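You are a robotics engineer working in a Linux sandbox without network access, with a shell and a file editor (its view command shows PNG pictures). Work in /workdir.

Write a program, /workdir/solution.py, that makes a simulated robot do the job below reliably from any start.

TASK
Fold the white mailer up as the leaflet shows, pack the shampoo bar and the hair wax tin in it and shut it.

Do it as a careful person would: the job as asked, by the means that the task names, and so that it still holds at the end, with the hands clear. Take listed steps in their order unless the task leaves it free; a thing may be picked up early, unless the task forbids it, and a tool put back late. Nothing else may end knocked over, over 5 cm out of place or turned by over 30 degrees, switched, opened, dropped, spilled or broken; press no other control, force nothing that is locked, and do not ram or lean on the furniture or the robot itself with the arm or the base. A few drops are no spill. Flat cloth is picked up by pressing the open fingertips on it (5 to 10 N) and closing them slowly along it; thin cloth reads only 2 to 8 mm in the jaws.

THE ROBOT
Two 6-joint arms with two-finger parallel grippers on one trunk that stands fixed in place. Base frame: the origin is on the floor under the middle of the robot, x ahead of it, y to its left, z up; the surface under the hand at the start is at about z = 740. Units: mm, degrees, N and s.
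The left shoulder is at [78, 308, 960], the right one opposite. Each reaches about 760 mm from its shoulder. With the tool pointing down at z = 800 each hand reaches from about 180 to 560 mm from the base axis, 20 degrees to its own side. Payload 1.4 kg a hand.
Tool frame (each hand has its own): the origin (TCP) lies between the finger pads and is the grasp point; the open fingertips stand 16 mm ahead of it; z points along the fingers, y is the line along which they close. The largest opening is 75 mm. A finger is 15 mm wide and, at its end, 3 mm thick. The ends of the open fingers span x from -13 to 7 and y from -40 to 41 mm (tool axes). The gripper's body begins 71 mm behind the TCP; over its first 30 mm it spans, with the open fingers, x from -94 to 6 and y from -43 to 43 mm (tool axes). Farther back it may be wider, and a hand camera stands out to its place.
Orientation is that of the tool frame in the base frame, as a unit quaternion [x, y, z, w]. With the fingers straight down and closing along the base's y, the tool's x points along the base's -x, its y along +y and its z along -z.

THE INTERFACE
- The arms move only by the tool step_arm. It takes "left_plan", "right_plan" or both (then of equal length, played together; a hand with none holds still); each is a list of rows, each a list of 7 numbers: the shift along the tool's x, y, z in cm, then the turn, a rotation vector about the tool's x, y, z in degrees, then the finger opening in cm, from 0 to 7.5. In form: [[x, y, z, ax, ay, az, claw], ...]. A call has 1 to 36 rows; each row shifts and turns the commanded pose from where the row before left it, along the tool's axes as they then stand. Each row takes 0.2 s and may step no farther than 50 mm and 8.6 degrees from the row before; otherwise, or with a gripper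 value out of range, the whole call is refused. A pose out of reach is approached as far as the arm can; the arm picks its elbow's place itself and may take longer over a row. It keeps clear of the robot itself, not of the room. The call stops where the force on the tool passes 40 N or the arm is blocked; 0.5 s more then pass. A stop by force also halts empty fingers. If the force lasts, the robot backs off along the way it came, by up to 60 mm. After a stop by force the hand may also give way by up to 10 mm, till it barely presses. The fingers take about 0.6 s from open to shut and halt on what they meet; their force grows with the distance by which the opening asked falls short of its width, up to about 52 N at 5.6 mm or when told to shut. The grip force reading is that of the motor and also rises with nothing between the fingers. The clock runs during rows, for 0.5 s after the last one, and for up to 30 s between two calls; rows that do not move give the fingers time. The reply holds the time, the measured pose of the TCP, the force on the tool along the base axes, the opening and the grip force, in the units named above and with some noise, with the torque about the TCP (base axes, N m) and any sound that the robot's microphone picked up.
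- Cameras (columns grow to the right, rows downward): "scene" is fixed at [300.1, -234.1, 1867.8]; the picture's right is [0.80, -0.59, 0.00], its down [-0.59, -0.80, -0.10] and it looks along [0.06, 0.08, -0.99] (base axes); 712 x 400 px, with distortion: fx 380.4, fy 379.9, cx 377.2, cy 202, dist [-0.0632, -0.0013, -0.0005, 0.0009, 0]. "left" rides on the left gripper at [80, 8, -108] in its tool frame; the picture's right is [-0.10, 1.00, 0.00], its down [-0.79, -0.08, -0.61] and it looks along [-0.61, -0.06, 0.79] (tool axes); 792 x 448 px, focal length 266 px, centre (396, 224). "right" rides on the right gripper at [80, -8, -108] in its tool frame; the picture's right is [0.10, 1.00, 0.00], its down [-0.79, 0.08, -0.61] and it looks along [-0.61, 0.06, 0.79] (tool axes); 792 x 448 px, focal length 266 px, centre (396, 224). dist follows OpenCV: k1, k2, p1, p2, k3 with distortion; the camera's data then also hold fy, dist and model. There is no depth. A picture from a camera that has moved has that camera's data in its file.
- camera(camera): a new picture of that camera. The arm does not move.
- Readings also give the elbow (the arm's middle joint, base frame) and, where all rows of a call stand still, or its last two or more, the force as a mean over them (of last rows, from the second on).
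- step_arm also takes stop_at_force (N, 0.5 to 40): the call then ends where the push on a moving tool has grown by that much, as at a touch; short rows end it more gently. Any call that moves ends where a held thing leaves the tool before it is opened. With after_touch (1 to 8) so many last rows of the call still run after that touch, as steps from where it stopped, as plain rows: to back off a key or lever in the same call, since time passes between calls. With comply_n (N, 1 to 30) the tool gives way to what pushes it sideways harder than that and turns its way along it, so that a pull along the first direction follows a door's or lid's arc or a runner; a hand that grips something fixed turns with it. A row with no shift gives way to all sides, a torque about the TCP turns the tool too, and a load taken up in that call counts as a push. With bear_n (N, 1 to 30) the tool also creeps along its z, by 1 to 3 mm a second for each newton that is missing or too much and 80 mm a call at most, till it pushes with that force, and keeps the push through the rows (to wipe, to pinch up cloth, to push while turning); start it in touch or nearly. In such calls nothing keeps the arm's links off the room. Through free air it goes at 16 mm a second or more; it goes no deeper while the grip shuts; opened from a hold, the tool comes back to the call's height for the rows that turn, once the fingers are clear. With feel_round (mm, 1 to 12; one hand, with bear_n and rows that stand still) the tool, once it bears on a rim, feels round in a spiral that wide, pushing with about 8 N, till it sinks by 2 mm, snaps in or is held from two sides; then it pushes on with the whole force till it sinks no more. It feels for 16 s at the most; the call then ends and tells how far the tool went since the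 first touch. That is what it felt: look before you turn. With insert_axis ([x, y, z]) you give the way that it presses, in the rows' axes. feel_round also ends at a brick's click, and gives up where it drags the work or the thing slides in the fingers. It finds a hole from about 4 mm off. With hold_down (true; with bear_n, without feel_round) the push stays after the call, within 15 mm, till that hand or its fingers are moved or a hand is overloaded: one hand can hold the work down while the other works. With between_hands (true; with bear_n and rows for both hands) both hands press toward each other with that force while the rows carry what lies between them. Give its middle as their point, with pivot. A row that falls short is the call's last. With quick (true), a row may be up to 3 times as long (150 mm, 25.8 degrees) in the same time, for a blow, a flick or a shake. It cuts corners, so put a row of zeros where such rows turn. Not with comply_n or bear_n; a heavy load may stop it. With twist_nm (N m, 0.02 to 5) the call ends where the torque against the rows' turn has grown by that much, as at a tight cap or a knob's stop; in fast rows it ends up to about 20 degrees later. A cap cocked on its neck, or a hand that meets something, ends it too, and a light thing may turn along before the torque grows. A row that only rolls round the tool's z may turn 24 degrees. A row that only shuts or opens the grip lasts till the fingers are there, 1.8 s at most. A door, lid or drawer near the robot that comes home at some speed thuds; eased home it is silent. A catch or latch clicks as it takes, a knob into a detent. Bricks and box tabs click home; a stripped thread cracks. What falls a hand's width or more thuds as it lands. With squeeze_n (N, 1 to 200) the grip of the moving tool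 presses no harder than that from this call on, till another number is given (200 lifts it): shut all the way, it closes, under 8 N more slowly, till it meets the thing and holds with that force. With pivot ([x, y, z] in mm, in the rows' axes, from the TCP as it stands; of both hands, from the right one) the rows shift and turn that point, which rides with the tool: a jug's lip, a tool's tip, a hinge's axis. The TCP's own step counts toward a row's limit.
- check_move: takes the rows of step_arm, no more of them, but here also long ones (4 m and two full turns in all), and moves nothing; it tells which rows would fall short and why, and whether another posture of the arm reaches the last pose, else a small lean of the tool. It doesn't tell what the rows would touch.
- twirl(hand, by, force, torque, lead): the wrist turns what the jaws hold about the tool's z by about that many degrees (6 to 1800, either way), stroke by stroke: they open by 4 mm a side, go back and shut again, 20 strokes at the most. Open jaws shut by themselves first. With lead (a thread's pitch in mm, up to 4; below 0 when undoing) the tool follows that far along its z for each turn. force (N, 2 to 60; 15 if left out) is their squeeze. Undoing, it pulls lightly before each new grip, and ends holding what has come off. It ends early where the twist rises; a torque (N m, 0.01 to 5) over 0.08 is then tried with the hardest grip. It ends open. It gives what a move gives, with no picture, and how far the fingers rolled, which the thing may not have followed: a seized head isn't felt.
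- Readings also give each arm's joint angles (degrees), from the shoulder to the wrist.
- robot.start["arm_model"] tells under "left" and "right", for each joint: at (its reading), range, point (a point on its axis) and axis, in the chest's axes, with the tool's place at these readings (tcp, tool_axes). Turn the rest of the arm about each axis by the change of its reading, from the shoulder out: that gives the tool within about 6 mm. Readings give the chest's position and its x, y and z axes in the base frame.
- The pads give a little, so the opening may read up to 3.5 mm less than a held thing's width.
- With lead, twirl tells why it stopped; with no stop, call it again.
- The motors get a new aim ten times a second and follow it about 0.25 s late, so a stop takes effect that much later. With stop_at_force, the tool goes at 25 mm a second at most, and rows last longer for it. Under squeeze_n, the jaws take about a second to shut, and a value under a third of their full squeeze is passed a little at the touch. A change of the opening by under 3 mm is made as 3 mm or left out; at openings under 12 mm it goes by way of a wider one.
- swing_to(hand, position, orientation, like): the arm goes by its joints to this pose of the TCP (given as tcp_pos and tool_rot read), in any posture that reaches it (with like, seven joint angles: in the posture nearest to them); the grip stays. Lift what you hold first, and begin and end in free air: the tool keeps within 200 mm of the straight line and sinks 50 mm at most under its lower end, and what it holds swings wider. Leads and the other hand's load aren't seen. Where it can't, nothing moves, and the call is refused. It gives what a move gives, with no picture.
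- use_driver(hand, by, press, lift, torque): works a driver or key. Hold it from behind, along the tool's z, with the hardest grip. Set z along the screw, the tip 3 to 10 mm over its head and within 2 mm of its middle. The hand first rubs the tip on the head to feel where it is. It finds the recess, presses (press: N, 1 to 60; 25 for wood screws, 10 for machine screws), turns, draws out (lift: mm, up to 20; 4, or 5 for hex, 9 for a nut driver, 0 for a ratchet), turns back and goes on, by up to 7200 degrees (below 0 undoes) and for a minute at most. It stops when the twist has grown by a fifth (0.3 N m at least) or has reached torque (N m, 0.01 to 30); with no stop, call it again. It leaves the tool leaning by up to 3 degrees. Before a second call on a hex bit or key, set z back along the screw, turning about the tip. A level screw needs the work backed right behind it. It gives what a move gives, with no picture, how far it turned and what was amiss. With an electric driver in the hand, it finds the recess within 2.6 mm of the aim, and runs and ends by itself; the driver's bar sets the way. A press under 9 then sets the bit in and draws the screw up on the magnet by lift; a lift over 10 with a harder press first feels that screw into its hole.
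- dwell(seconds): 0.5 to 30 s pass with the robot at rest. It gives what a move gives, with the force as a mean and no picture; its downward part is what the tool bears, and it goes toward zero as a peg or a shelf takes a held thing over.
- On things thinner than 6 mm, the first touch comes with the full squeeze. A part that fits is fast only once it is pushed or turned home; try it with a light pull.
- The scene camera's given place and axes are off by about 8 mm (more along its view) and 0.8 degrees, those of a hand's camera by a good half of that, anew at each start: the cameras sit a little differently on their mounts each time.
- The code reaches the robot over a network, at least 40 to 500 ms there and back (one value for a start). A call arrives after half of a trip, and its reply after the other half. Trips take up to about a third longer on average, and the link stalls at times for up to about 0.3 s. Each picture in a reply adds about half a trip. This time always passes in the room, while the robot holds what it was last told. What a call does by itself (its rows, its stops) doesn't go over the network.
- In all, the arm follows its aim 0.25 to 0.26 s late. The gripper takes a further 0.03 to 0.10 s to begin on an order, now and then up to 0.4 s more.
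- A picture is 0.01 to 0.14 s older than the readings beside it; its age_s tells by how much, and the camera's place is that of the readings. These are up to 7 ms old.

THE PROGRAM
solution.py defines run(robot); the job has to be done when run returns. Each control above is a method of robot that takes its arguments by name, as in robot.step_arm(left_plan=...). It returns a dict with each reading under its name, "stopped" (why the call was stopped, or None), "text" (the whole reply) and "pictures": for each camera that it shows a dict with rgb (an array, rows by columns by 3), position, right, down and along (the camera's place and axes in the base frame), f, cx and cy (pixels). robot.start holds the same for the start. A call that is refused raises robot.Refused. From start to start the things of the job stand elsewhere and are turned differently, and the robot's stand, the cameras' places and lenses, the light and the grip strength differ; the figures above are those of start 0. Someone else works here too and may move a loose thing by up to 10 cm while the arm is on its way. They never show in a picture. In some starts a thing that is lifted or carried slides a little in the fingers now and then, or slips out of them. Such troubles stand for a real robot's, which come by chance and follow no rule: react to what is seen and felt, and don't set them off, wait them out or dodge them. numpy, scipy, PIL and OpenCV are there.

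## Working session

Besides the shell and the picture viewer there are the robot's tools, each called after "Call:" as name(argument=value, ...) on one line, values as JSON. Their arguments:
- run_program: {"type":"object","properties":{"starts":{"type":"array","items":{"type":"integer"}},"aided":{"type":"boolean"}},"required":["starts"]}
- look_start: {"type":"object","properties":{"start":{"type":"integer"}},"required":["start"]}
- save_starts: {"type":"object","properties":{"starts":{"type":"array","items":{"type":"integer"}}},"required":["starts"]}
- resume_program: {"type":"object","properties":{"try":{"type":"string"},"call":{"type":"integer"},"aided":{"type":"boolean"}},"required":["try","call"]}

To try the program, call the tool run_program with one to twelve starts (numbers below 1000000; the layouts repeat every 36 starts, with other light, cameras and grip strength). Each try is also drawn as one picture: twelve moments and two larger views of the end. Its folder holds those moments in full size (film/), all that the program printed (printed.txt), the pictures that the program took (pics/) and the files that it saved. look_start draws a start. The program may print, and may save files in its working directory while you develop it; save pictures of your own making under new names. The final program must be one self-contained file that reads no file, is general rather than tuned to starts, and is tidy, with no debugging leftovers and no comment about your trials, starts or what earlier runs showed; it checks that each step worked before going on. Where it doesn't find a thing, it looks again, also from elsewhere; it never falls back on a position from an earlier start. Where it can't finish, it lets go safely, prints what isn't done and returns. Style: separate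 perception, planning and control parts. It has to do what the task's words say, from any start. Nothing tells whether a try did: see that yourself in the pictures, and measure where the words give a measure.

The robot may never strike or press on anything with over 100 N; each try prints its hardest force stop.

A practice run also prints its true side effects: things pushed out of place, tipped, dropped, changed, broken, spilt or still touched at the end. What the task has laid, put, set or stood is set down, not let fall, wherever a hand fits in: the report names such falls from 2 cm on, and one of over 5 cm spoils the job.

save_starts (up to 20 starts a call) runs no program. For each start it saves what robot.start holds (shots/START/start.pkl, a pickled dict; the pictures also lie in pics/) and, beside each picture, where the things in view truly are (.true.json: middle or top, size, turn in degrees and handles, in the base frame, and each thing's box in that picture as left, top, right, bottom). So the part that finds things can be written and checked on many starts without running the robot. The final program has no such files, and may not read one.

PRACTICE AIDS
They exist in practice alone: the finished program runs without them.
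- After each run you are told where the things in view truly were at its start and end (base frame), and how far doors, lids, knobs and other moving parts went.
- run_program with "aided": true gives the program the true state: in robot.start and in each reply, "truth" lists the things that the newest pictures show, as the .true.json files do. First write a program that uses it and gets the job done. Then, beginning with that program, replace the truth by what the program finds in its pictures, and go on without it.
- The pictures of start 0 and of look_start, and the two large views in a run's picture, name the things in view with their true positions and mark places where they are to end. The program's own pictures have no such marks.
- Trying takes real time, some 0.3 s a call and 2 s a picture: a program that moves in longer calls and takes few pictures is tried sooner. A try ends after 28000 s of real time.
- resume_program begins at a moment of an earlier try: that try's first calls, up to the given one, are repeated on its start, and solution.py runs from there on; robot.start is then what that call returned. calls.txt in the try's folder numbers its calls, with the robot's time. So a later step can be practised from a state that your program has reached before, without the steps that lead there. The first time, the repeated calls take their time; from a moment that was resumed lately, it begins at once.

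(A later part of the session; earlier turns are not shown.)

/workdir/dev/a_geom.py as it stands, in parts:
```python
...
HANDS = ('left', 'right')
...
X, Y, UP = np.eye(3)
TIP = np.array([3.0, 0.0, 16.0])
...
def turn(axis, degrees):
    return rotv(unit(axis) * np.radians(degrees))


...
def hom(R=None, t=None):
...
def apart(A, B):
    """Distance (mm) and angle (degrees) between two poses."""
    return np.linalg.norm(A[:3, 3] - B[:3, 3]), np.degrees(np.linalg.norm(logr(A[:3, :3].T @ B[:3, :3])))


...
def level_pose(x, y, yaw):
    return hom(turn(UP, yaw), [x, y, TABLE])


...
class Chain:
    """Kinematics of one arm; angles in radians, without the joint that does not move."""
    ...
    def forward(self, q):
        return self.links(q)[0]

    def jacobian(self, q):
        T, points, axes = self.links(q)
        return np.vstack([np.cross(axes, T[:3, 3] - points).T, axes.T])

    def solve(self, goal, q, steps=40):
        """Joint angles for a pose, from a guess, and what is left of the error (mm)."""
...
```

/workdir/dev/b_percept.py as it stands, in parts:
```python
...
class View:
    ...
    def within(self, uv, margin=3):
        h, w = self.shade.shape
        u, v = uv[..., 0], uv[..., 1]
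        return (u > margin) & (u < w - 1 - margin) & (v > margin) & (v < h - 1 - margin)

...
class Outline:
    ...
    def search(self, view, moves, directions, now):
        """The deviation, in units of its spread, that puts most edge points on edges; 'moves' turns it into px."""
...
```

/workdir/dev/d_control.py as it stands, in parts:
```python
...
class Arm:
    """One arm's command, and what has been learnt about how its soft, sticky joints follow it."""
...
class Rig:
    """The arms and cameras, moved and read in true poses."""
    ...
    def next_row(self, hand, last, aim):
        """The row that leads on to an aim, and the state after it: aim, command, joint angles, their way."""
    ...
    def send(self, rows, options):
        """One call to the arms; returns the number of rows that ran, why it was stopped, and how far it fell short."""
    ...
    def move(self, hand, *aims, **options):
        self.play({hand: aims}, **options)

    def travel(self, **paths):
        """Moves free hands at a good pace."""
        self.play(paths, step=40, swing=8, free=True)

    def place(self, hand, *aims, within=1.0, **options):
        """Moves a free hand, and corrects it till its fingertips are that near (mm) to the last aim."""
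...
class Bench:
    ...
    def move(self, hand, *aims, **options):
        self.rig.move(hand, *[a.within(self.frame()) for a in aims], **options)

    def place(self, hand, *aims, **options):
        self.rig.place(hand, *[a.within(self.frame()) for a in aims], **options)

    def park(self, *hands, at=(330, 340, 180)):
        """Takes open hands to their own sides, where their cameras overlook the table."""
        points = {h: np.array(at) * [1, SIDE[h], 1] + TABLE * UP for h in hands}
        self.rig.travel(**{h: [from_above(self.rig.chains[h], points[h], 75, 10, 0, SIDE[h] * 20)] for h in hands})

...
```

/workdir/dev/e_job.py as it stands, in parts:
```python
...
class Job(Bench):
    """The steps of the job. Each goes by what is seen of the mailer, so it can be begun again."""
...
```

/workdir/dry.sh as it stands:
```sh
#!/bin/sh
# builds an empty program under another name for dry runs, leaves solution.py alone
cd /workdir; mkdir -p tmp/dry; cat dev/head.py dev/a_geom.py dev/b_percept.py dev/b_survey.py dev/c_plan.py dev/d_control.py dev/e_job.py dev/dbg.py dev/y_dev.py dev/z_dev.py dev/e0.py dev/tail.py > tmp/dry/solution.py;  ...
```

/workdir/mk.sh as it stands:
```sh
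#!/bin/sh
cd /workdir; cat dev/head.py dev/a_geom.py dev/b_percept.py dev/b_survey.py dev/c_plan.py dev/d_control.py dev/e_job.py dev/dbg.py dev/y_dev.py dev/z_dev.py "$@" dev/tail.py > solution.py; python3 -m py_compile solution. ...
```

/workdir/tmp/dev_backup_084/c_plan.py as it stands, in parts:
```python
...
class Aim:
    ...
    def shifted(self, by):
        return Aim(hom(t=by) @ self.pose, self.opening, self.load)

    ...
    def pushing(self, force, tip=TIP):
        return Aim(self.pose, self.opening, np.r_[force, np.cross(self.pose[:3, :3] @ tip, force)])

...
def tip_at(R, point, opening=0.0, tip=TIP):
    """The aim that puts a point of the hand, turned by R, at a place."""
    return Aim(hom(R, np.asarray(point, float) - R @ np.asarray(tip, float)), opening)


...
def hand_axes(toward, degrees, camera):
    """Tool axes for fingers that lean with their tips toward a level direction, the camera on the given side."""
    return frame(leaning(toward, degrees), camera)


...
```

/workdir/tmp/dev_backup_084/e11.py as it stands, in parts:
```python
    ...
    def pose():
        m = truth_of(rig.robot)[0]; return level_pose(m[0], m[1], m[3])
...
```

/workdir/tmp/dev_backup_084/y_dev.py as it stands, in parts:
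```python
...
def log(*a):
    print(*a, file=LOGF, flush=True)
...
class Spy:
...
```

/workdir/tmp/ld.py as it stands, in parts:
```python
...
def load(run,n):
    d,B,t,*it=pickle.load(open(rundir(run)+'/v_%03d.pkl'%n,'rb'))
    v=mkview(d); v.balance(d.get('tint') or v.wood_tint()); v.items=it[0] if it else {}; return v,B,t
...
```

```bash
cd /workdir && sed -n '/==== .*shut the lid/,$p' runs/086_start141/log.txt | cut -c1-200
```

```text
==== 476 t861 shut the lid
477 t865 press_wall:1890 r[80 10 70] d[1 2 -2] F[1 -6 1] w0 | 
  G 478-478 press_wall:1890 r 0.84/167 0.1s B[410 4 -90] err[-12.2 -7.1 0.2] topR=90/94 innerR=90/85 topL=90/94 | 
479 t866 press_wall:1890 r[80 10 73] d[0 2 1] F[-0 2 -2] w0 | 
480 t867 press_wall:1890 r[80 7 71] d[0 -1 -1] F[-1 0 0] w0 | 
481 t871 press_wall:1891 r[85 -3 54] d[6 -11 -10] F[1 0 23] w0 | 
  G 482-483 shut_lid:2004 ls 0.91/317 0.2s B[410 4 -90] err[-12.5 -7.1 0.1] topR=90/94 innerR=90/85 topL=90/94 innerL=90/85 | 
484 t876 shut_lid:2025 l[31 34 156] d[1 -1 -1] F[-1 -3 -0] w75 | 
485 t877 follow:1410 l[30 22 161] d[1 -2 -1] F[0 0 -1] w75 | lid=-0
486 t880 follow:1410 l[32 -10 157] d[2 4 4] F[1 -1 2] w75 | lid=23 back=91
487 t880 follow:1410 l[31 -11 156] d[1 3 3] F[0 -1 2] w75 | 
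488 t882 follow:1410 l[31 -13 156] d[2 1 2] F[0 3 2] w75 | 
489 t883 follow:1410 l[31 -9 152] d[1 5 -2] F[1 11 1] w51 | lid=29
490 t884 follow:1410 l[31 -10 151] d[1 4 -2] F[2 6 2] w51 | 
491 t885 follow:1410 l[27 -16 152] d[-3 -2 -2] F[1 2 2] w51 | lid=33
492 t886 follow:1410 l[28 -28 143] d[-2 2 -2] F[1 6 1] w72 | 
493 t888 follow:1410 l[32 -25 134] d[2 4 4] F[3 8 1] w72 | 
494 t889 follow:1410 l[32 -25 133] d[2 4 3] F[0 3 1] w72 | 
495 t890 follow:1410 l[32 -27 132] d[2 3 2] F[-0 4 2] w72 | 
496 t891 follow:1410 l[32 -27 122] d[2 1 7] F[1 5 3] w72 | tuck=66 lid=36 wingL=87
497 t892 follow:1410 l[32 -27 121] d[2 1 6] F[1 1 4] w72 | 
498 t894 follow:1410 l[32 -27 120] d[2 1 6] F[-1 0 5] w72 | 
499 t895 follow:1410 l[32 -21 108] d[2 4 7] F[-2 -0 7] w72 | tuck=83
500 t896 follow:1410 l[32 -20 106] d[2 5 5] F[-1 2 6] w72 | 
501 t897 follow:1410 l[32 -20 105] d[2 4 4] F[-3 -3 6] w72 | 
503 t903 follow:1410 r[86 0 52] d[7 -8 -12] F[0 0 22] w0 | bar[420 -23 753 180 0] tuck=69 lid=30
504 t904 follow:1410 l[35 -16 99] d[5 6 6] F[-0 2 8] w72 | 
505 t905 follow:1410 l[34 -16 98] d[5 5 6] F[1 2 8] w73 | 
506 t906 follow:1410 l[34 -16 98] d[4 5 5] F[-0 -0 8] w73 | 
507 t908 follow:1410 l[34 -7 102] d[4 11 10] F[-1 -0 7] w66 | bar[420 -23 753 -180 0] tuck=75 lid=27 wingL=84
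508 t909 follow:1410 l[35 -8 102] d[5 10 11] F[-0 1 8] w66 | 
509 t910 follow:1410 l[35 -8 101] d[5 10 10] F[0 2 8] w66 | 
511 t915 follow:1410 r[84 2 55] d[4 -6 -9] F[-2 1 21] w0 | tuck=77
512 t917 follow:1410 l[37 -13 97] d[7 7 15] F[1 1 8] w65 | tuck=74 lid=31
513 t918 follow:1410 l[37 -14 97] d[7 6 14] F[-0 2 10] w65 | 
514 t919 follow:1410 l[37 -14 96] d[7 7 14] F[-1 -1 10] w65 | 
515 t920 follow:1410 l[36 -18 89] d[7 5 15] F[-0 -0 10] w65 | wingR=92 lid=38 wingL=88
516 t921 follow:1410 l[36 -17 88] d[6 6 14] F[-2 -4 12] w65 | 
517 t922 follow:1410 l[36 -17 88] d[7 5 15] F[-2 -0 10] w65 | 
518 t924 follow:1410 l[34 -30 89] d[5 12 12] F[2 4 0] w70 | tuck=54 lid=49
519 t925 follow:1410 l[34 -33 88] d[5 10 11] F[2 6 1] w71 | tuck=51
520 t926 follow:1410 l[34 -36 87] d[4 7 10] F[2 5 2] w71 | tuck=47 lid=53
521 t927 follow:1410 l[30 -55 78] d[0 3 4] F[3 5 1] w71 | wingR=95 tuck=25 lid=68
522 t928 follow:1410 l[29 -60 74] d[-1 -2 1] F[1 4 2] w71 | tuck=22 lid=72
523 t930 follow:1410 l[28 -65 62] d[-1 -3 -0] F[-0 2 5] w71 | tuck=12 wingR=103 lid=81
524 t931 shut_lid:2030 l[34 -70 57] d[4 -17 2] F[-3 -3 10] w51 | bar[422 -17 753 -180 0] tuck=-8 wingR=109 lid=89
525 t932 shut_lid:2031 l[34 -71 57] d[5 -19 1] F[-4 -5 11] w51 | 
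527 t943 let_go:1383 l[30 -69 61] d[0 -16 -6] F[1 -2 -3] w50 | tin[414 42 752 69 0]
528 t945 let_go:1384 l[-27 -77 92] d[-2 -8 -3] F[2 1 -1] w50 | bar[423 -17 753 179 0] tin[416 43 752 68 0] tuck=1
529 t949 let_go:1383 r[84 2 67] d[4 -7 -9] F[-1 1 -1] w0 | wingR=90 tuck=12 lid=70
530 t950 let_go:1384 r[114 -35 107] d[5 -8 -9] F[-2 1 -1] w0 | 
531 t954 shut_lid:2035 l[-336 -79 179] d[0 -0 -1] F[1 -3 -1] w75 r[343 -82 180] d[-1 -1 -0] F[-1 -2 -1] w75 | lid=56
DONE 953.9 B[411 4 -91] topL=90/95 topR=90/95 innerL=90/85 innerR=90/84 tuck=88/12 lid=91/56
bar[422 -17 753 179 0] tin[416 43 752 68 0] topL=95 wingL=88 topR=95 wingR=89 outerL=90 outerR=90 innerL=85 innerR=84 tuck=12 lid=56 front=90
```

```bash
cd /workdir && sed -n '260,302p' runs/086_start140/log.txt | cut -c1-200; grep -A14 "^340 step_arm" runs/086_start140/texts.txt | cut -c1-400; grep -A22 "^211 step_arm" runs/086_start140/texts.txt | cut -c1-300
```

```text
==== 294 t526 fold the right wall
295 t531 take_front:1777 l[-66 -52 69] d[-3 0 1] F[0 -1 0] w30 | 
  G 296-296 take_front:1777 l 0.85/152 0.1s B[414 -6 -90] err[-8.8 5.9 0.6] topL=90/94 innerL=90/85 | 
297 t532 take_front:1777 l[-63 -51 70] d[0 1 2] F[-0 0 0] w30 | 
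298 t533 take_front:1778 l[-44 -52 32] d[0 -1 -1] F[-2 -2 0] w30 | 
299 t535 take_front:1779 l[-42 -50 33] d[2 2 -0] F[1 1 -0] w3 | box[424 -12 742 -91 1]
300 t539 take_front:1780 l[-45 -58 26] d[-1 -7 -7] F[1 3 18] w3 | 
  G 301-302 fold_side:1897 rs 0.90/280 0.2s B[415 -6 -91] err[-7.9 5.7 0.2] innerL=90/85 topL=90/94 | 
303 t543 fold_ear:1791 r[129 69 15] d[2 1 -1] F[1 -1 1] w0 | 
  G 304-304 fold_ear:1791 r 0.83/116 0.1s B[416 -4 -90] err[-6.8 7.6 0.6] innerL=90/85 topL=90/94 | 
305 t545 fold_ear:1791 r[129 67 15] d[1 -0 -0] F[-0 -3 1] w0 | 
306 t546 fold_ear:1792 r[107 68 12] d[-0 1 2] F[-0 1 0] w0 | 
307 t549 fold_ear:1793 r[92 26 11] d[-1 0 0] F[2 3 -1] w0 | beR=72
308 t552 bend:1394 r[55 37 11] d[-0 -1 -0] F[3 -5 4] w0 | beR=165
310 t562 fold_ear:1796 r[78 24 13] d[0 0 2] F[0 -2 -1] w0 | beR=104
311 t563 fold_ear:1798 r[139 22 19] d[1 -2 -2] F[-1 -0 -1] w0 | beR=98
  G 312-313 fold_ear:1799 rs 0.89/210 0.2s B[416 -5 -90] err[-6.9 5.7 0.5] innerL=90/85 topL=90/94 | 
314 t568 fold_ear:1791 r[126 -71 23] d[0 -1 1] F[1 1 0] w0 | 
  G 315-315 fold_ear:1791 r 0.84/121 0.1s B[416 -5 -91] err[-7.5 6.4 0.4] innerL=90/85 topL=90/94 | 
316 t570 fold_ear:1791 r[126 -71 22] d[-0 -1 -0] F[-0 1 -0] w0 | 
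317 t571 fold_ear:1792 r[106 -70 18] d[0 0 0] F[1 -4 2] w0 | feR=-3
318 t574 fold_ear:1793 r[91 -24 20] d[-2 3 2] F[3 -7 1] w0 | feR=83
319 t577 bend:1394 r[55 -41 18] d[-1 -3 1] F[0 5 -2] w0 | feR=164
321 t587 fold_ear:1796 r[77 -23 19] d[-1 1 1] F[-2 -0 -3] w0 | feR=115
322 t588 fold_ear:1798 r[138 -24 28] d[-0 -0 0] F[-0 1 -1] w0 | feR=98
  G 323-324 fold_ear:1799 rs 0.93/155 0.2s B[416 -5 -91] err[-7.0 5.8 0.4] innerL=90/85 topL=90/94 feR=92/98 | 
325 t594 line_up_ears:1818 r[73 12 14] d[1 0 1] F[2 -3 2] w50 | lid=8
326 t596 line_up_ears:1819 r[79 11 13] d[-1 -1 -0] F[-1 -0 -2] w5 | beR=93 feR=93
327 t598 release:1389 r[80 12 14] d[-0 -0 1] F[-1 1 -2] w30 | 
328 t600 release:1390 r[78 -14 89] d[-2 2 0] F[1 0 -3] w30 | 
  G 329-330 line_up_ears:1822 rs 0.92/171 0.2s B[416 -5 -91] err[-7.4 5.8 0.5] innerL=90/85 topL=90/94 | 
331 t604 raise_side:1832 r[236 -16 30] d[-2 -1 2] F[-3 -7 3] w0 | 
  G 332-332 raise_side:1832 r 0.91/212 0.1s B[415 -5 -90] err[-8.0 6.3 0.5] innerL=90/85 topL=90/94 | 
333 t605 raise_side:1832 r[238 -15 31] d[0 -0 3] F[-1 -1 0] w0 | 
334 t609 raise_side:1833 l[-48 -56 39] d[-0 -3 -3] F[-1 -4 -1] w3 | box[418 -9 752 -91 7]
335 t610 get_under:1654 r[240 -14 33] d[-0 1 -1] F[1 2 -2] w0 | 
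336 t611 get_under:1655 r[223 -16 6] d[-0 -1 -2] F[2 2 -1] w0 | 
337 t613 get_under:1655 r[224 -16 7] d[0 -1 -1] F[0 -3 -0] w0 | 
338 t614 get_under:1655 r[224 -15 8] d[-0 0 0] F[-1 -3 1] w0 | 
339 t616 get_under:1656 r[196 -13 1] d[3 2 -1] F[3 2 0] w0 | 
   !! STOP stopped in row 16 (left hand): the arm was blocked; the commanded pose is now the measured one
340 t621 raise_side:1835 l[-44 -52 32] d[-0 1 -1] F[-0 1 2] w3 | box[422 -9 742 -92 0] topR=3 lid=11
#### TROUBLE 340 Trouble('stopped in row 16 (left hand): the arm was blocked; the commanded pose is now the measured one')
340 step_arm {'left_plan': 16} 
 t: 620.7
left_tcp_pos: [365.2, 17.4, 797.8]
left_tool_rot: [0.696, 0.663, -0.153, 0.23]
left_force: [1.0, 0.2, 2.1]
left_wrist_torque: [0.08, -0.1, -0.04]
left_gripper_width: 2.6
left_grasp_force: 31.9
left_joint angles: [39.1, 28.5, 0.0, 115.7, 10.5, 69.6, -49.0]
left_elbow: [173.0, 208.1, 1192.0]
right_tcp_pos: [408.9, -217.6, 748.9]
right_tool_rot: [0.008, 0.891, 0.453, -0.025]
right_force: [0.7, 0.1, -1.1]
right_wrist_torque: [-0.01, -0.01, 0.02]
right_gripper_width: 0.0
211 step_arm {'left_plan': 19, 'squeeze_n': 30} 
 t: 364.7
left_tcp_pos: [358.3, 126.7, 800.8]
left_tool_rot: [0.512, 0.763, -0.266, 0.291]
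left_force: [1.5, 0.7, -1.0]
left_wrist_torque: [-0.02, 0.03, -0.05]
left_gripper_width: 2.6
left_grasp_force: 0.1
left_joint angles: [16.5, 18.6, 0.0, 136.8, -3.3, 51.2, -41.2]
left_elbow: [160.1, 269.9, 1209.9]
right_tcp_pos: [377.0, -59.8, 783.1]
right_tool_rot: [0.693, -0.686, -0.169, -0.144]
right_force: [1.5, 0.1, 0.7]
right_wrist_torque: [0.18, -0.05, 0.03]
right_gripper_width: 2.6
right_grasp_force: 32.1
right_joint angles: [32.8, 34.1, 0.0, 107.3, 25.8, 67.5, -55.2]
right_elbow: [201.0, -209.3, 1179.1]
left joints allow a turn about the tool's z of: [70.0, -170.0]
chest position: [0.0, -0.1, 960.0]
chest axes: [[1.0, 0.0, 0.0], [0.0, 1.0, 0.0], [0.0, 0.0, 1.0]]
stops so far: 1, the hardest at 40 N
stopped in row 19 (left hand): the force on the tool passed its limit at 40 N (the readings are from after the stop); the commanded pose is now the measured one
```

```bash
cd /workdir && grep -B8 -A3 "!! STOP" runs/086_start115/log.txt | cut -c1-200; echo; grep -B8 -A3 "!! STOP" runs/086_start142/log.txt | cut -c1-220
```

```text
248 t404 raise_side:1835 r[50 -58 28] d[8 -5 -5] F[2 0 22] w3 | box[420 -3 742 -90 0] outerL=4
  G 249-249 raise_side:1837 l 0.91/217 0.1s B[410 -7 -91] err[-9.9 -4.3 -0.6]  | 
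250 t409 raise_side:1838 l[-78 -15 113] d[2 0 1] F[-2 1 1] w0 | innerL=6 topL=7 outerL=88
251 t413 roll_over:1862 l[-66 -2 58] d[2 -2 -0] F[-7 0 4] w62 | topL=49 innerL=13
253 t421 roll_over:1863 r[44 -56 27] d[9 -6 -6] F[1 1 22] w3 | topL=97 innerL=55
255 t427 roll_over:1863 r[44 -55 27] d[8 -5 -6] F[3 -1 22] w3 | innerL=62
256 t428 roll_over:1863 l[-71 -1 31] d[3 -1 -0] F[-7 -1 -2] w20 | 
257 t432 roll_over:1866 l[-75 0 33] d[-1 0 0] F[1 3 2] w14 | innerL=94 topL=77
   !! STOP stopped in row 10 (right hand): the force on the tool passed its limit at 40 N (the readings are from after the stop); the commanded pose is now the measured one
258 t434 roll_over:1866 l[-82 -0 34] d[-4 -0 1] F[-1 -0 -2] w9 | box[422 0 742 -90 0] innerL=109 topL=71
#### TROUBLE 258 Trouble('stopped in row 10 (right hand): the force on the tool passed its limit at 40 N (the readings are from after the stop); the commanded pose is now the measured one')
259 t436 withdraw:1334 l[-82 -1 33] d[-0 -1 -1] F[-1 -2 -1] w9 | 

57 t79 set_aside:1548 r[226 -63 181] d[-2 -0 1] F[1 0 -1] w75 | 
58 t80 look_out:1456 l[-450 -5 181] d[0 1 1] F[0 0 -0] w75 r[226 -63 181] d[-1 -0 1] F[0 1 0] w75 | 
  S 59 locate:1503 tin rsl [480 -458 0] true [479 -462 749 14 0]
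==== 59 t80 slide the blank into place
60 t84 drag:1422 l[-97 162 76] d[-2 -3 3] F[-1 1 3] w0 r[181 -1 74] d[1 -1 1] F[1 -9 0] w0 | 
  G 61-62 drag:1423 lr 0.98/329 0.2s B[373 -108 -85] err[1.3 5.2 -0.1]  | 
63 t86 drag:1426 l[-94 166 13] d[1 0 0] F[1 1 1] w0 r[182 -1 13] d[1 -0 -0] F[0 0 0] w0 | 
64 t88 drag:1427 l[-97 163 3] d[-2 -2 0] F[-0 1 8] w0 r[181 0 3] d[1 0 0] F[1 -0 7] w0 | 
   !! STOP stopped in row 30 (left hand): the force on the tool passed its limit at 40 N (the readings are from after the stop); the commanded pose is now the measured one
65 t95 drag:1430 l[-240 43 2] d[36 85 -1] F[-0 -0 1] w0 r[49 159 -0] d[142 -62 -3] F[1 0 -0] w0 | box[380 -67 741 -47 0]
#### TROUBLE 65 Trouble('stopped in row 30 (left hand): the force on the tool passed its limit at 40 N (the readings are from after the stop); the commanded pose is now the measured one')
66 t96 withdraw:1334 l[-241 43 2] d[-0 0 -0] F[1 -1 1] w0 | 
```

View /workdir/runs/086_start140/film.png

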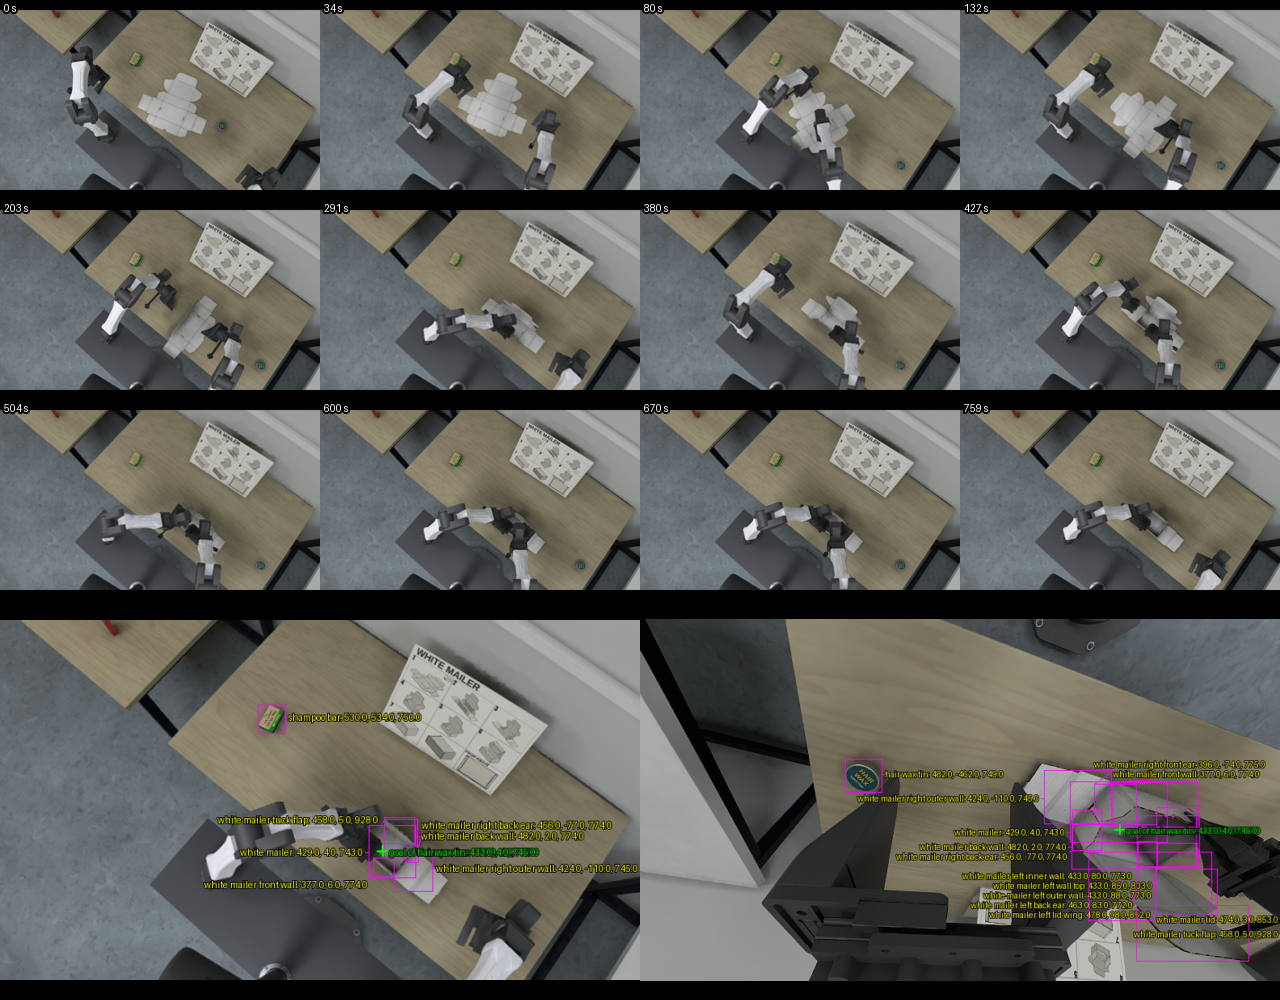

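```bash
cd /workdir && grep -l "was blocked" runs/*/texts.txt | tr '\n' ' '; echo; grep -h -B1 -A1 "STOP.*blocked" runs/0[5-8]*/log.txt | cut -c1-170 | head -60; sed -n '336,343p;362,368p;382,388p' runs/086_start140/log.txt | cut -c1-170
```

```text
runs/086_start140/texts.txt 
339 t616 get_under:1656 r[196 -13 1] d[3 2 -1] F[3 2 0] w0 | 
   !! STOP stopped in row 16 (left hand): the arm was blocked; the commanded pose is now the measured one
340 t621 raise_side:1835 l[-44 -52 32] d[-0 1 -1] F[-0 1 2] w3 | box[422 -9 742 -92 0] topR=3 lid=11
--
382 t685 get_under:1656 r[194 -16 3] d[1 -1 1] F[2 5 -4] w0 | 
   !! STOP stopped in row 16 (left hand): the arm was blocked; the commanded pose is now the measured one
383 t689 raise_side:1835 l[-44 -51 35] d[1 2 2] F[-1 1 1] w3 | box[423 1 743 -92 1] innerR=3 outerR=5
--
408 t724 take_front:1779 l[-42 -51 34] d[2 1 1] F[-3 -4 2] w3 | box[422 13 742 -92 0]
   !! STOP stopped in row 16 (left hand): the arm was blocked; the commanded pose is now the measured one
409 t729 take_front:1780 l[-36 -45 36] d[8 6 3] F[-0 1 2] w3 | box[428 7 744 -92 1]
--
428 t754 take_front:1779 l[-43 -51 34] d[1 1 1] F[-1 -1 1] w3 | 
   !! STOP stopped in row 16 (left hand): the arm was blocked; the commanded pose is now the measured one
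429 t759 take_front:1780 l[-37 -45 36] d[7 6 3] F[-0 1 0] w3 | box[431 3 744 -92 1]
378 t679 raise_side:1833 l[-51 -53 42] d[-1 -0 0] F[3 2 -1] w3 | box[419 4 752 -91 7]
379 t680 get_under:1654 r[240 -16 32] d[1 -1 -2] F[1 -1 -1] w0 | 
380 t681 get_under:1655 r[224 -16 6] d[-0 -1 -1] F[0 0 2] w0 | 
381 t682 get_under:1655 r[223 -15 8] d[-1 0 0] F[0 -2 1] w0 | 
382 t685 get_under:1656 r[194 -16 3] d[1 -1 1] F[2 5 -4] w0 | 
   !! STOP stopped in row 16 (left hand): the arm was blocked; the commanded pose is now the measured one
383 t689 raise_side:1835 l[-44 -51 35] d[1 2 2] F[-1 1 1] w3 | box[423 1 743 -92 1] innerR=3 outerR=5
#### TROUBLE 383 Trouble('stopped in row 16 (left hand): the arm was blocked; the commanded pose is now the measured one')
404 t719 take_front:1778 l[-44 -51 34] d[-0 2 1] F[-3 -3 1] w30 | box[424 16 742 -92 0]
405 t720 take_front:1778 l[-43 -50 34] d[1 3 1] F[-1 -2 1] w30 | 
406 t722 take_front:1778 l[-43 -51 34] d[1 2 1] F[-1 0 0] w30 | 
407 t722 take_front:1778 l[-43 -51 34] d[1 1 1] F[-1 -2 -1] w30 | 
408 t724 take_front:1779 l[-42 -51 34] d[2 1 1] F[-3 -4 2] w3 | box[422 13 742 -92 0]
   !! STOP stopped in row 16 (left hand): the arm was blocked; the commanded pose is now the measured one
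409 t729 take_front:1780 l[-36 -45 36] d[8 6 3] F[-0 1 2] w3 | box[428 7 744 -92 1]
424 t750 take_front:1777 l[-66 -54 67] d[-3 -1 -1] F[-0 -0 4] w30 | 
  G 425-425 take_front:1777 l 0.86/128 0.1s B[416 17 -92] err[-8.4 7.1 -0.1] topL=90/94 innerL=90/85 | 
426 t751 take_front:1777 l[-63 -55 67] d[-1 -1 -1] F[-1 -1 2] w30 | 
427 t753 take_front:1778 l[-44 -52 34] d[0 1 1] F[-2 -3 1] w30 | 
428 t754 take_front:1779 l[-43 -51 34] d[1 1 1] F[-1 -1 1] w3 | 
   !! STOP stopped in row 16 (left hand): the arm was blocked; the commanded pose is now the measured one
429 t759 take_front:1780 l[-37 -45 36] d[7 6 3] F[-0 1 0] w3 | box[431 3 744 -92 1]
```

```bash
cd /workdir && cat > tmp/d13.py <<'E'
exec(open('/workdir/dev/dry.py').read())
import glob,re
ck=pickle.load(open('/workdir/runs/086_start140/ck_294.pkl','rb'))
job=ck[0]; rig=job.rig
for h in HANDS: print(h, np.degrees(rig.arms[h].x[6:]).round(2))
c=rig.chains['left']
for name,q in (('blocked',[39.1, 28.5,115.7, 10.5, 69.6, -49.0]),('right',[32.8, 34.1,107.3, 25.8, 67.5, -55.2])):
    c=rig.chains['left' if name=='blocked' else 'right']
    q=np.radians(q); J=c.jacobian(q); T=c.forward(q)
    F=np.array([0,0,-22.]); load=np.r_[F,np.cross(T[:3,:3]@TIP,F)]
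    dq=J.T@load/Arm.STIFFNESS
    print(name,'dq',np.degrees(dq).round(1),apart(T,c.forward(q+dq)),(c.forward(q+dq)[:3,3]-T[:3,3]).round(1))
E
./dry.sh tmp/d13.py; grep -h -A17 "^300 step_arm\|^334 step_arm" runs/086_start140/texts.txt | grep "left_\|step_arm\|stopped"
```

```text
left [ 0.1  0.4  0.3  0.2  0.2  0.2  0.1  0.   0.2  0.  -0.1  0.1]
right [ 0.1  0.3  0.3  0.2  0.2  0.2  0.1 -0.1 -0.   0.1 -0.1 -0. ]
blocked dq [0.  6.3 4.3 9.4 3.  0.7] (np.float64(111.48597603746644), np.float64(20.478687370034795)) [-66.6  65.  -61.4]
right dq [ 0.   6.   3.6  3.5  3.6 -0.2] (np.float64(80.16459499678675), np.float64(13.572706948461907)) [-46.3 -42.7 -49.6]
300 step_arm {'left_plan': 16} 
left_tcp_pos: [359.0, 16.9, 790.5]
left_tool_rot: [0.695, 0.668, -0.158, 0.216]
left_force: [2.5, -1.5, 18.5]
left_wrist_torque: [-0.07, 0.27, 0.09]
left_gripper_width: 2.6
left_grasp_force: 31.8
left_joint angles: [39.7, 29.6, 0.0, 115.4, 11.1, 69.6, -48.3]
left_elbow: [175.8, 204.0, 1189.1]
334 step_arm {'left_plan': 16} 
left_tcp_pos: [362.4, 25.2, 804.5]
left_tool_rot: [0.686, 0.652, -0.189, 0.263]
left_force: [-3.6, 0.7, -1.0]
left_wrist_torque: [-0.09, -0.03, 0.07]
left_gripper_width: 2.6
left_grasp_force: 31.8
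left_joint angles: [36.2, 25.4, 0.0, 121.0, 5.3, 63.8, -50.1]
left_elbow: [166.9, 221.0, 1199.1]
```

```bash
cd /workdir && cat > tmp/d14.py <<'E'
exec(open('/workdir/dev/dry.py').read())
import glob,re
st=pickle.load(open('/workdir/shots/26/start.pkl','rb')); C={h:Chain(st,h) for h in HANDS}
rows=[]
for d in sorted(glob.glob('/workdir/runs/08[0-6]_start*')):
    try: L=open(d+'/log.txt').read(); T=open(d+'/texts.txt').read()
    except: continue
    calls={int(m.group(1)):m.group(2) for m in re.finditer(r'(?ms)^(\d+) step_arm (.*?)(?=^\d+ [a-z_]+ \{|\Z)',T)}
    for m in re.finditer(r'(?m)^(\d+) t\d+ (take_front|raise_side|press_wall|hold):\d+ ([lr])\[.*?\] d\[(.*?)\] F\[(.*?)\]',L):
        n=int(m.group(1)); F=[float(v) for v in m.group(5).split()]; dd=np.array([float(v) for v in m.group(4).split()])
        if n not in calls: continue
        blocked='blocked' in calls[n]
        if F[2]<14 and not blocked: continue
        h='left' if m.group(3)=='l' else 'right'
        q=np.radians(eval(re.search(h+r'_joint angles: (\[.*?\])',calls[n]).group(1)))[Chain.MOVING]
        c=C[h]; P=c.forward(q); dw=np.array([dd[1],-dd[0],dd[2]]) if m.group(2)!='hold' else np.zeros(3)
        if blocked: dw*=0
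        qa,_=c.solve(hom(t=-dw)@P,q); Pa=c.forward(qa)
        f=np.array([0,0,-22.]); load=np.r_[f,np.cross(Pa[:3,:3]@TIP,f)]
        qc=qa+c.jacobian(qa).T@load/Arm.STIFFNESS
        far,turned=apart(P,c.forward(qc))
        rows.append((far,turned,np.degrees(np.abs(qc-q)).max(),int(np.abs(qc-q).argmax())+1,F[2],blocked,d[-12:],n,m.group(2),h))
rows.sort(reverse=True)
for r in rows[:28]: print('%.0f %.1f %.1f j%d F%.0f'%r[:5],*r[5:])
import collections
g=collections.defaultdict(list)
for r in rows: g[r[8:]].append(r[:3])
for k,v in g.items(): print(k,len(v),np.median(v,0).round(1),np.max(v,0).round(1))
E
./dry.sh tmp/d14.py
```

```text
141 29.0 20.4 j4 F21 False 086_start140 286 press_wall left
136 27.8 19.0 j4 F20 False 086_start136 268 press_wall left
134 27.8 19.1 j4 F22 False 085_start115 268 press_wall left
132 27.3 18.7 j4 F22 False 085_start119 337 press_wall right
132 27.8 19.9 j4 F20 False 086_start115 324 press_wall left
131 27.0 18.3 j4 F20 False 086_start138 260 press_wall left
131 27.1 18.6 j4 F22 False 085_start119 490 press_wall right
129 27.0 18.8 j4 F22 False 086_start141 257 press_wall left
129 26.9 18.8 j4 F23 False 086_start122 323 press_wall right
129 26.6 17.9 j4 F22 False /081_start31 274 press_wall left
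128 27.0 18.8 j4 F21 False 085_start122 336 press_wall right
128 27.2 19.3 j4 F23 False 085_start119 260 press_wall left
128 26.6 18.0 j4 F20 False 085_start115 340 press_wall right
128 26.8 18.7 j4 F23 False 086_start122 478 press_wall right
128 26.4 17.8 j4 F22 False 086_start141 330 press_wall right
127 26.4 17.8 j4 F22 False 085_start130 256 press_wall left
127 25.7 16.7 j4 F21 False 086_start122 250 press_wall left
127 26.6 18.2 j4 F21 False 086_start115 396 press_wall right
127 26.7 18.7 j4 F22 False s/081_start3 364 press_wall right
125 26.3 18.0 j4 F23 False 086_start115 555 press_wall right
125 25.9 17.5 j4 F22 False s/081_start3 284 press_wall left
125 26.0 17.5 j4 F21 False 086_start144 246 press_wall left
125 26.1 17.6 j4 F22 False /081_start31 497 press_wall right
124 26.6 18.9 j4 F24 False s/081_start3 512 press_wall right
124 25.6 17.3 j4 F23 False 085_start122 257 press_wall left
123 25.7 17.6 j4 F22 False 085_start132 323 press_wall right
123 25.1 16.2 j4 F23 False 085_start129 253 press_wall left
123 26.1 18.0 j4 F23 False 086_start141 481 press_wall right
('press_wall', 'left') 24 [124.1  25.7  17.2] [141.   29.   20.4]
('press_wall', 'right') 42 [119.1  25.   17. ] [131.6  27.3  18.9]
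('take_front', 'left') 57 [91.5 17.8  8.7] [111.6  20.9  11.9]
('raise_side', 'left') 25 [81.1 15.7  7.1] [111.4  20.5   9.4]
('hold', 'left') 25 [100.9  18.   13.9] [109.9  19.8  15.8]
('hold', 'right') 30 [99.4 17.6 15.2] [103.9  18.6  16. ]
('take_front', 'right') 50 [86.8 17.1  7.2] [100.1  20.5  11.2]
('raise_side', 'right') 29 [76.8 14.5  6.5] [87.  17.3  8.6]
```

```bash
cd /workdir && cat >> tmp/d14.py <<'E'
E
python3 - <<'E'
s=open('/workdir/tmp/d14.py').read()
s=s[:s.index('rows.sort')]
s=s.replace("m.group(2),h))","m.group(2),h,np.degrees(qc-q),np.degrees(q),c.forward(qc)[:3,3]-P[:3,3],dd))")
s+='''
for r in rows:
    if r[5]: print('BLOCKED %.0f %.1f'%r[:2],r[6:10],r[10].round(1),r[11].round(0),r[12].round(0))
for h in HANDS:
  for j in range(6):
    R=sorted([r for r in rows if r[9]==h and not r[5]],key=lambda r:-abs(r[10][j]))[:3]
    print(h,'j',j+1,[(round(r[10][j],1),r[8]) for r in R])
R=sorted([r for r in rows if r[8] in('take_front','raise_side') and r[9]=='left'],key=lambda r:-r[0])[:16]
for r in R: print('%.0f %.1f F%.0f'%(r[0],r[1],r[4]),r[5],r[6],r[7],r[10].round(1),r[11].round(0),r[13])
'''
open('/workdir/tmp/d15.py','w').write(s)
E
./dry.sh tmp/d15.py
```

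```text
BLOCKED 111 20.5 ('086_start140', 340, 'raise_side', 'left') [0.  6.3 4.3 9.4 3.  0.7] [ 39.  29. 116.  10.  70. -49.] [-67.  65. -61.]
BLOCKED 109 20.3 ('086_start140', 383, 'raise_side', 'left') [0.  6.2 4.3 9.3 3.3 0.7] [ 37.  27. 118.  11.  68. -52.] [-67.  62. -60.]
BLOCKED 110 20.6 ('086_start140', 409, 'take_front', 'left') [0.  6.1 4.3 9.6 3.3 0.8] [ 36.  26. 119.  10.  68. -54.] [-70.  61. -60.]
BLOCKED 112 20.7 ('086_start140', 429, 'take_front', 'left') [0.  6.2 4.3 9.6 3.1 0.8] [ 36.  27. 117.  10.  69. -53.] [-70.  62. -61.]
left j 1 [(np.float64(-0.9), 'press_wall'), (np.float64(0.8), 'raise_side'), (np.float64(0.8), 'take_front')]
left j 2 [(np.float64(7.7), 'raise_side'), (np.float64(7.3), 'raise_side'), (np.float64(7.1), 'raise_side')]
left j 3 [(np.float64(3.9), 'hold'), (np.float64(3.5), 'hold'), (np.float64(3.5), 'take_front')]
left j 4 [(np.float64(20.4), 'press_wall'), (np.float64(19.9), 'press_wall'), (np.float64(19.3), 'press_wall')]
left j 5 [(np.float64(15.8), 'hold'), (np.float64(15.5), 'hold'), (np.float64(15.3), 'hold')]
left j 6 [(np.float64(-4.8), 'hold'), (np.float64(-4.8), 'hold'), (np.float64(-4.7), 'hold')]
right j 1 [(np.float64(0.8), 'raise_side'), (np.float64(0.8), 'raise_side'), (np.float64(0.8), 'raise_side')]
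right j 2 [(np.float64(7.1), 'press_wall'), (np.float64(7.0), 'raise_side'), (np.float64(6.9), 'press_wall')]
right j 3 [(np.float64(3.7), 'hold'), (np.float64(3.7), 'take_front'), (np.float64(3.7), 'hold')]
right j 4 [(np.float64(18.9), 'press_wall'), (np.float64(18.8), 'press_wall'), (np.float64(18.8), 'press_wall')]
right j 5 [(np.float64(16.0), 'hold'), (np.float64(15.8), 'hold'), (np.float64(15.8), 'hold')]
right j 6 [(np.float64(-4.7), 'hold'), (np.float64(-4.7), 'hold'), (np.float64(-4.7), 'hold')]
112 20.7 F0 True 086_start140 429 [0.  6.2 4.3 9.6 3.1 0.8] [ 36.  27. 117.  10.  69. -53.] [7. 6. 3.]
111 20.5 F2 True 086_start140 340 [0.  6.3 4.3 9.4 3.  0.7] [ 39.  29. 116.  10.  70. -49.] [-0.  1. -1.]
110 20.6 F2 True 086_start140 409 [0.  6.1 4.3 9.6 3.3 0.8] [ 36.  26. 119.  10.  68. -54.] [8. 6. 3.]
109 20.3 F1 True 086_start140 383 [0.  6.2 4.3 9.3 3.3 0.7] [ 37.  27. 118.  11.  68. -52.] [1. 2. 2.]
103 20.9 F16 False 086_start136 417 [-0.1  6.2  2.  11.7  5.9  0.1] [ 34.  28. 122.   4.  60. -49.] [-3. -6. -6.]
102 20.5 F20 False 085_start115 413 [-0.3  5.9  2.5 11.3  6.1 -0.2] [ 34.  28. 122.   4.  59. -48.] [-1. -5. -6.]
101 20.7 F19 False 086_start138 409 [-0.   6.   2.2 11.3  6.4  0.1] [ 33.  28. 122.   3.  58. -50.] [-3. -5. -6.]
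101 20.5 F18 False 085_start115 441 [ 0.1  5.7  2.4 11.3  6.2  0.2] [ 33.  28. 122.   4.  59. -49.] [-3. -4. -7.]
100 20.5 F19 False 085_start115 498 [-0.1  6.1  2.  11.5  6.1  0. ] [ 34.  27. 123.   4.  60. -48.] [-3. -6. -6.]
100 20.7 F21 False 086_start115 470 [ 0.1  5.8  2.1 11.9  6.   0.2] [ 34.  26. 126.   1.  60. -46.] [-4. -5. -7.]
100 20.5 F20 False 085_start119 410 [ 0.2  5.8  2.3 11.1  7.1  0.1] [ 32.  28. 122.   4.  57. -46.] [-4. -4. -7.]
99 19.6 F18 False 086_start140 300 [-0.6  6.4  2.1 10.9  2.9 -0. ] [ 40.  30. 115.  11.  70. -48.] [-1. -7. -7.]
99 19.4 F15 False 086_start140 366 [-0.6  6.2  2.5 10.4  2.9  0. ] [ 38.  27. 119.  10.  69. -51.] [-0. -6. -5.]
98 20.4 F20 False 086_start141 399 [-0.2  6.2  1.7 11.4  6.4  0. ] [ 32.  27. 123.   4.  58. -52.] [-3. -7. -6.]
98 19.6 F20 False /081_start31 418 [ 0.1  6.   2.4 10.   6.3  0.2] [ 32.  30. 118.   9.  59. -52.] [-3. -4. -6.]
98 20.4 F20 False 085_start115 527 [-0.1  6.2  1.6 11.7  6.1  0. ] [ 33.  27. 123.   4.  60. -48.] [-4. -7. -7.]
```

```bash
cd /workdir && cat > dev/e12.py <<'E'
def run(robot):
    rig = Rig(Spy(robot)); job = Job(rig); job.park(*HANDS)
    M = level_pose(415, 0, -90); h = 'left'; c = rig.chains[h]
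    poses = {'front': tip_at(hand_axes(X, 28, -X), [-44, -51.5, 3]), 'wall': tip_at(turn(Y, -30) @ hand_axes(Y, 30, -Y), [-80, 8, 3]),
             'down': tip_at(hand_axes(Y, 0, -Y), [-150, -60, 3])}
    for name, touch in poses.items():
        touch = touch.within(M)
        for parts, per in ((1, 1.5), (3, 1.5), (1, 3.0)):
            rig.travel(left=[touch.shifted(60 * UP)]); rig.place(h, touch.shifted(8 * UP), within=2)
            rig.move(h, touch.pushing(-3 * UP), step=4); r0 = rig.readings[h]
            n = int(round(33 / per)); rows = [(None, (rig.arms[h].aim, rig.arms[h].command, rig.arms[h].q, rig.arms[h].way))]
            for i in range(n): rows.append(rig.next_row(h, rows[-1][1], touch.pushing(-(3 + per * (i + 1)) * UP)))
            rows = rows[1:]; k = 0
            for chunk in np.array_split(np.arange(n), parts):
                done, stopped, short = rig.send({h: [rows[i] for i in chunk]}, {}); k += done
                cmd = rows[k - 1][1][1]; r = rig.readings[h]
                log(name, parts, per, 'row', k, 'F %.1f' % (3 + per * k), 'off %.0f %.1f' % apart(cmd, r0.pose), (cmd[:3, 3] - r0.pose[:3, 3]).round(0), 'dq', np.degrees(c.solve(cmd, r0.q)[0] - r0.q), 'moved', r.pose[:3, 3] - r0.pose[:3, 3], 'F', r.force, (stopped or '')[:70])
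                if stopped: break
            rig.move(h, touch, touch.shifted(30 * UP))
E
./mk.sh dev/e12.py
```

```text
(no output)
```

Call:
run_program(starts=[140], aided=true)

```text
start 140: the program ran to its end; ended at 134 s after 63 calls; force stops 0; side effects: none; picture: runs/087_start140/film.png
truly, at the start (base frame, mm): white mailer middle [401.0, 131.0, 741.0], turned -74.0 degrees; shampoo bar middle [530.0, 534.0, 750.0], turned -167.0 degrees; white mailer inside top [405.0, 132.0, 743.0], turned -74.0 degrees; hair wax tin middle [529.0, -151.0, 749.0], turned 48.0 degrees; white mailer left inner wall middle [352.0, 305.0, 741.0], turned to -0.0 degrees (shut 90.0, open 0.0); white mailer left wall top middle [361.0, 274.0, 741.0], turned to -0.0 degrees (shut 90.0, open 0.0); white mailer left front ear middle [296.0, 208.0, 741.0], turned to -0.0 degrees (shut 90.0, open 0.0); white mailer left outer wall middle [370.0, 241.0, 741.0], turned to -0.0 degrees (shut 90.0, open 0.0); white mailer left back ear middle [451.0, 252.0, 741.0], turned to 0.0 degrees (shut 90.0, open 0.0); white mailer right inner wall middle [450.0, -43.0, 741.0], turned to -0.0 degrees (shut 90.0, open 0.0)
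truly, at the end (base frame, mm): white mailer middle [406.0, 123.0, 741.0], turned -75.0 degrees; shampoo bar middle [530.0, 534.0, 750.0], turned -167.0 degrees; white mailer inside top [410.0, 124.0, 743.0], turned -75.0 degrees; hair wax tin middle [529.0, -151.0, 749.0], turned 48.0 degrees; white mailer front wall middle [327.0, 102.0, 742.0], turned to 0.0 degrees (shut 90.0, open 0.0); white mailer left front ear middle [301.0, 201.0, 742.0], turned to 0.0 degrees (shut 90.0, open 0.0); white mailer left outer wall middle [376.0, 233.0, 742.0], turned to 0.0 degrees (shut 90.0, open 0.0); white mailer left wall top middle [367.0, 266.0, 742.0], turned to -0.0 degrees (shut 90.0, open 0.0); white mailer back wall middle [485.0, 145.0, 742.0], turned to 0.0 degrees (shut 90.0, open 0.0); white mailer left back ear middle [457.0, 243.0, 742.0], turned to 0.0 degrees (shut 90.0, open 0.0); white mailer left inner wall middle [359.0, 298.0, 742.0], turned to -0.0 degrees (shut 90.0, open 0.0); white mailer right front ear middle [355.0, 3.0, 742.0], turned to 0.0 degrees (shut 90.0, open 0.0); white mailer right outer wall middle [435.0, 13.0, 741.0], turned to -0.0 degrees (shut 90.0, open 0.0); white mailer right back ear middle [510.0, 45.0, 742.0], turned to 0.0 degrees (shut 90.0, open 0.0); white mailer right wall top middle [444.0, -20.0, 742.0], turned to 0.0 degrees (shut 90.0, open 0.0); white mailer left lid wing middle [538.0, 256.0, 742.0], turned to 0.0 degrees (shut 90.0, open 0.0)
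truly, parts that move: white mailer left inner wall turns from 90 (shut) to 0 (open) degrees: -0 at the start, -0 to -0 on the way, -0 at the end; white mailer left wall top turns from 90 (shut) to 0 (open) degrees: -0 at the start, -0 to -0 on the way, -0 at the end; white mailer left front ear turns from 90 (shut) to 0 (open) degrees: -0 at the start, -0 to -0 on the way, 0 at the end; white mailer left outer wall turns from 90 (shut) to 0 (open) degrees: -0 at the start, -0 to -0 on the way, 0 at the end; white mailer left back ear turns from 90 (shut) to 0 (open) degrees: 0 at the start, 0 to 0 on the way, 0 at the end; white mailer right inner wall turns from 90 (shut) to 0 (open) degrees: -0 at the start, -0 to -0 on the way, -0 at the end; white mailer left lid wing turns from 90 (shut) to 0 (open) degrees: 0 at the start, 0 to 0 on the way, 0 at the end; white mailer front wall turns from 90 (shut) to 0 (open) degrees: 0 at the start, 0 to 0 on the way, 0 at the end
```

```bash
cd /workdir && cat runs/087_start140/log.txt | cut -c1-250
```

```text
front 1 1.5 row 22 F 36.0 off 148 25.3 [-92.  86. -76.] dq [ 0.2 10.7  6.6  7.2  6.5 -0.1] moved [-10.2   3.1 -12.7] F [ 4.2 -3.5 32.8] 
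front 3 1.5 row 8 F 15.0 off 66 10.4 [-37.  34. -43.] dq [0.3 5.3 2.9 1.9 2.9 0.1] moved [-2.   0.5 -2.9] F [-0.3  0.1 18. ] 
front 3 1.5 row 15 F 25.5 off 106 17.7 [-63.  59. -62.] dq [0.3 8.1 4.5 4.5 4.7 0.1] moved [-7.2  2.5 -7.9] F [ 0.8 -0.9 26. ] 
front 3 1.5 row 22 F 36.0 off 146 25.0 [-91.  85. -76.] dq [ 0.3 10.9  6.2  7.1  6.5  0.1] moved [-10.8   2.7 -12.5] F [ 4.1 -3.4 31.9] 
front 1 3.0 row 11 F 36.0 off 146 25.2 [-90.  86. -76.] dq [ 0.1 11.   5.9  7.5  6.4 -0.4] moved [-10.4   2.8 -13.1] F [ 4.3 -3.8 33.9] 
wall 1 1.5 row 21 F 34.5 off 231 43.3 [-175.  102. -110.] dq [ 0.7 12.5  6.5 23.6 10.1 -5.1] moved [-1.9 -7.7  0.7] F [-3.1  3.5  8.8] stopped in row 22 (left hand): the arm was blocked (hand on something 
wall 3 1.5 row 8 F 15.0 off 107 19.2 [-68.  40. -72.] dq [ 0.9  7.2  2.1  9.3  5.6 -1.8] moved [-4.  -0.9 -5.2] F [-2.8  3.8 22. ] 
wall 3 1.5 row 15 F 25.5 off 170 31.3 [-120.   71.  -98.] dq [ 0.9 10.2  4.  16.3  8.2 -3.3] moved [-10.1   0.3 -13.8] F [ 0.4 -0.6 25.3] 
wall 3 1.5 row 22 F 36.0 off 229 43.4 [-173.  102. -110.] dq [ 0.9 13.2  5.9 23.4 10.8 -4.7] moved [-2.3 -6.8 -0.6] F [-1.7  2.1  4.2] stopped in row 7 (left hand): the arm was blocked (hand on something o
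wall 1 3.0 row 11 F 36.0 off 228 43.3 [-171.  103. -110.] dq [ 0.3 13.2  5.7 23.8 10.  -4.9] moved [-0.9 -5.2  0.1] F [-2.4  1.   4.2] stopped in row 11 (left hand): the arm was blocked (hand on something 
down 1 1.5 row 22 F 36.0 off 64 4.9 [-22.  18. -58.] dq [ 0.1  8.2  3.6 -7.8  2.9  0.2] moved [-2.2  1.8 -8. ] F [ 1.5 -1.  30. ] 
down 3 1.5 row 8 F 15.0 off 27 2.4 [-10.   7. -25.] dq [ 0.1  3.5  1.4 -2.9  1.1  0.1] moved [ 1.   1.  -2.7] F [ 2.8 -1.1 13.8] 
down 3 1.5 row 15 F 25.5 off 46 3.8 [-16.  13. -41.] dq [ 0.1  5.8  2.5 -5.2  2.1  0.1] moved [ 0.4  0.7 -4.7] F [ 2.6 -1.6 20.2] 
down 3 1.5 row 22 F 36.0 off 65 5.3 [-23.  19. -57.] dq [ 0.1  8.2  3.7 -7.6  3.1  0.1] moved [-2.2  1.8 -7.7] F [-0.7 -1.5 28.4] 
down 1 3.0 row 11 F 36.0 off 65 5.3 [-23.  18. -58.] dq [ 0.2  8.2  3.6 -7.6  3.   0.1] moved [-2.   1.7 -7.6] F [ 0.2 -0.6 29. ] 
```

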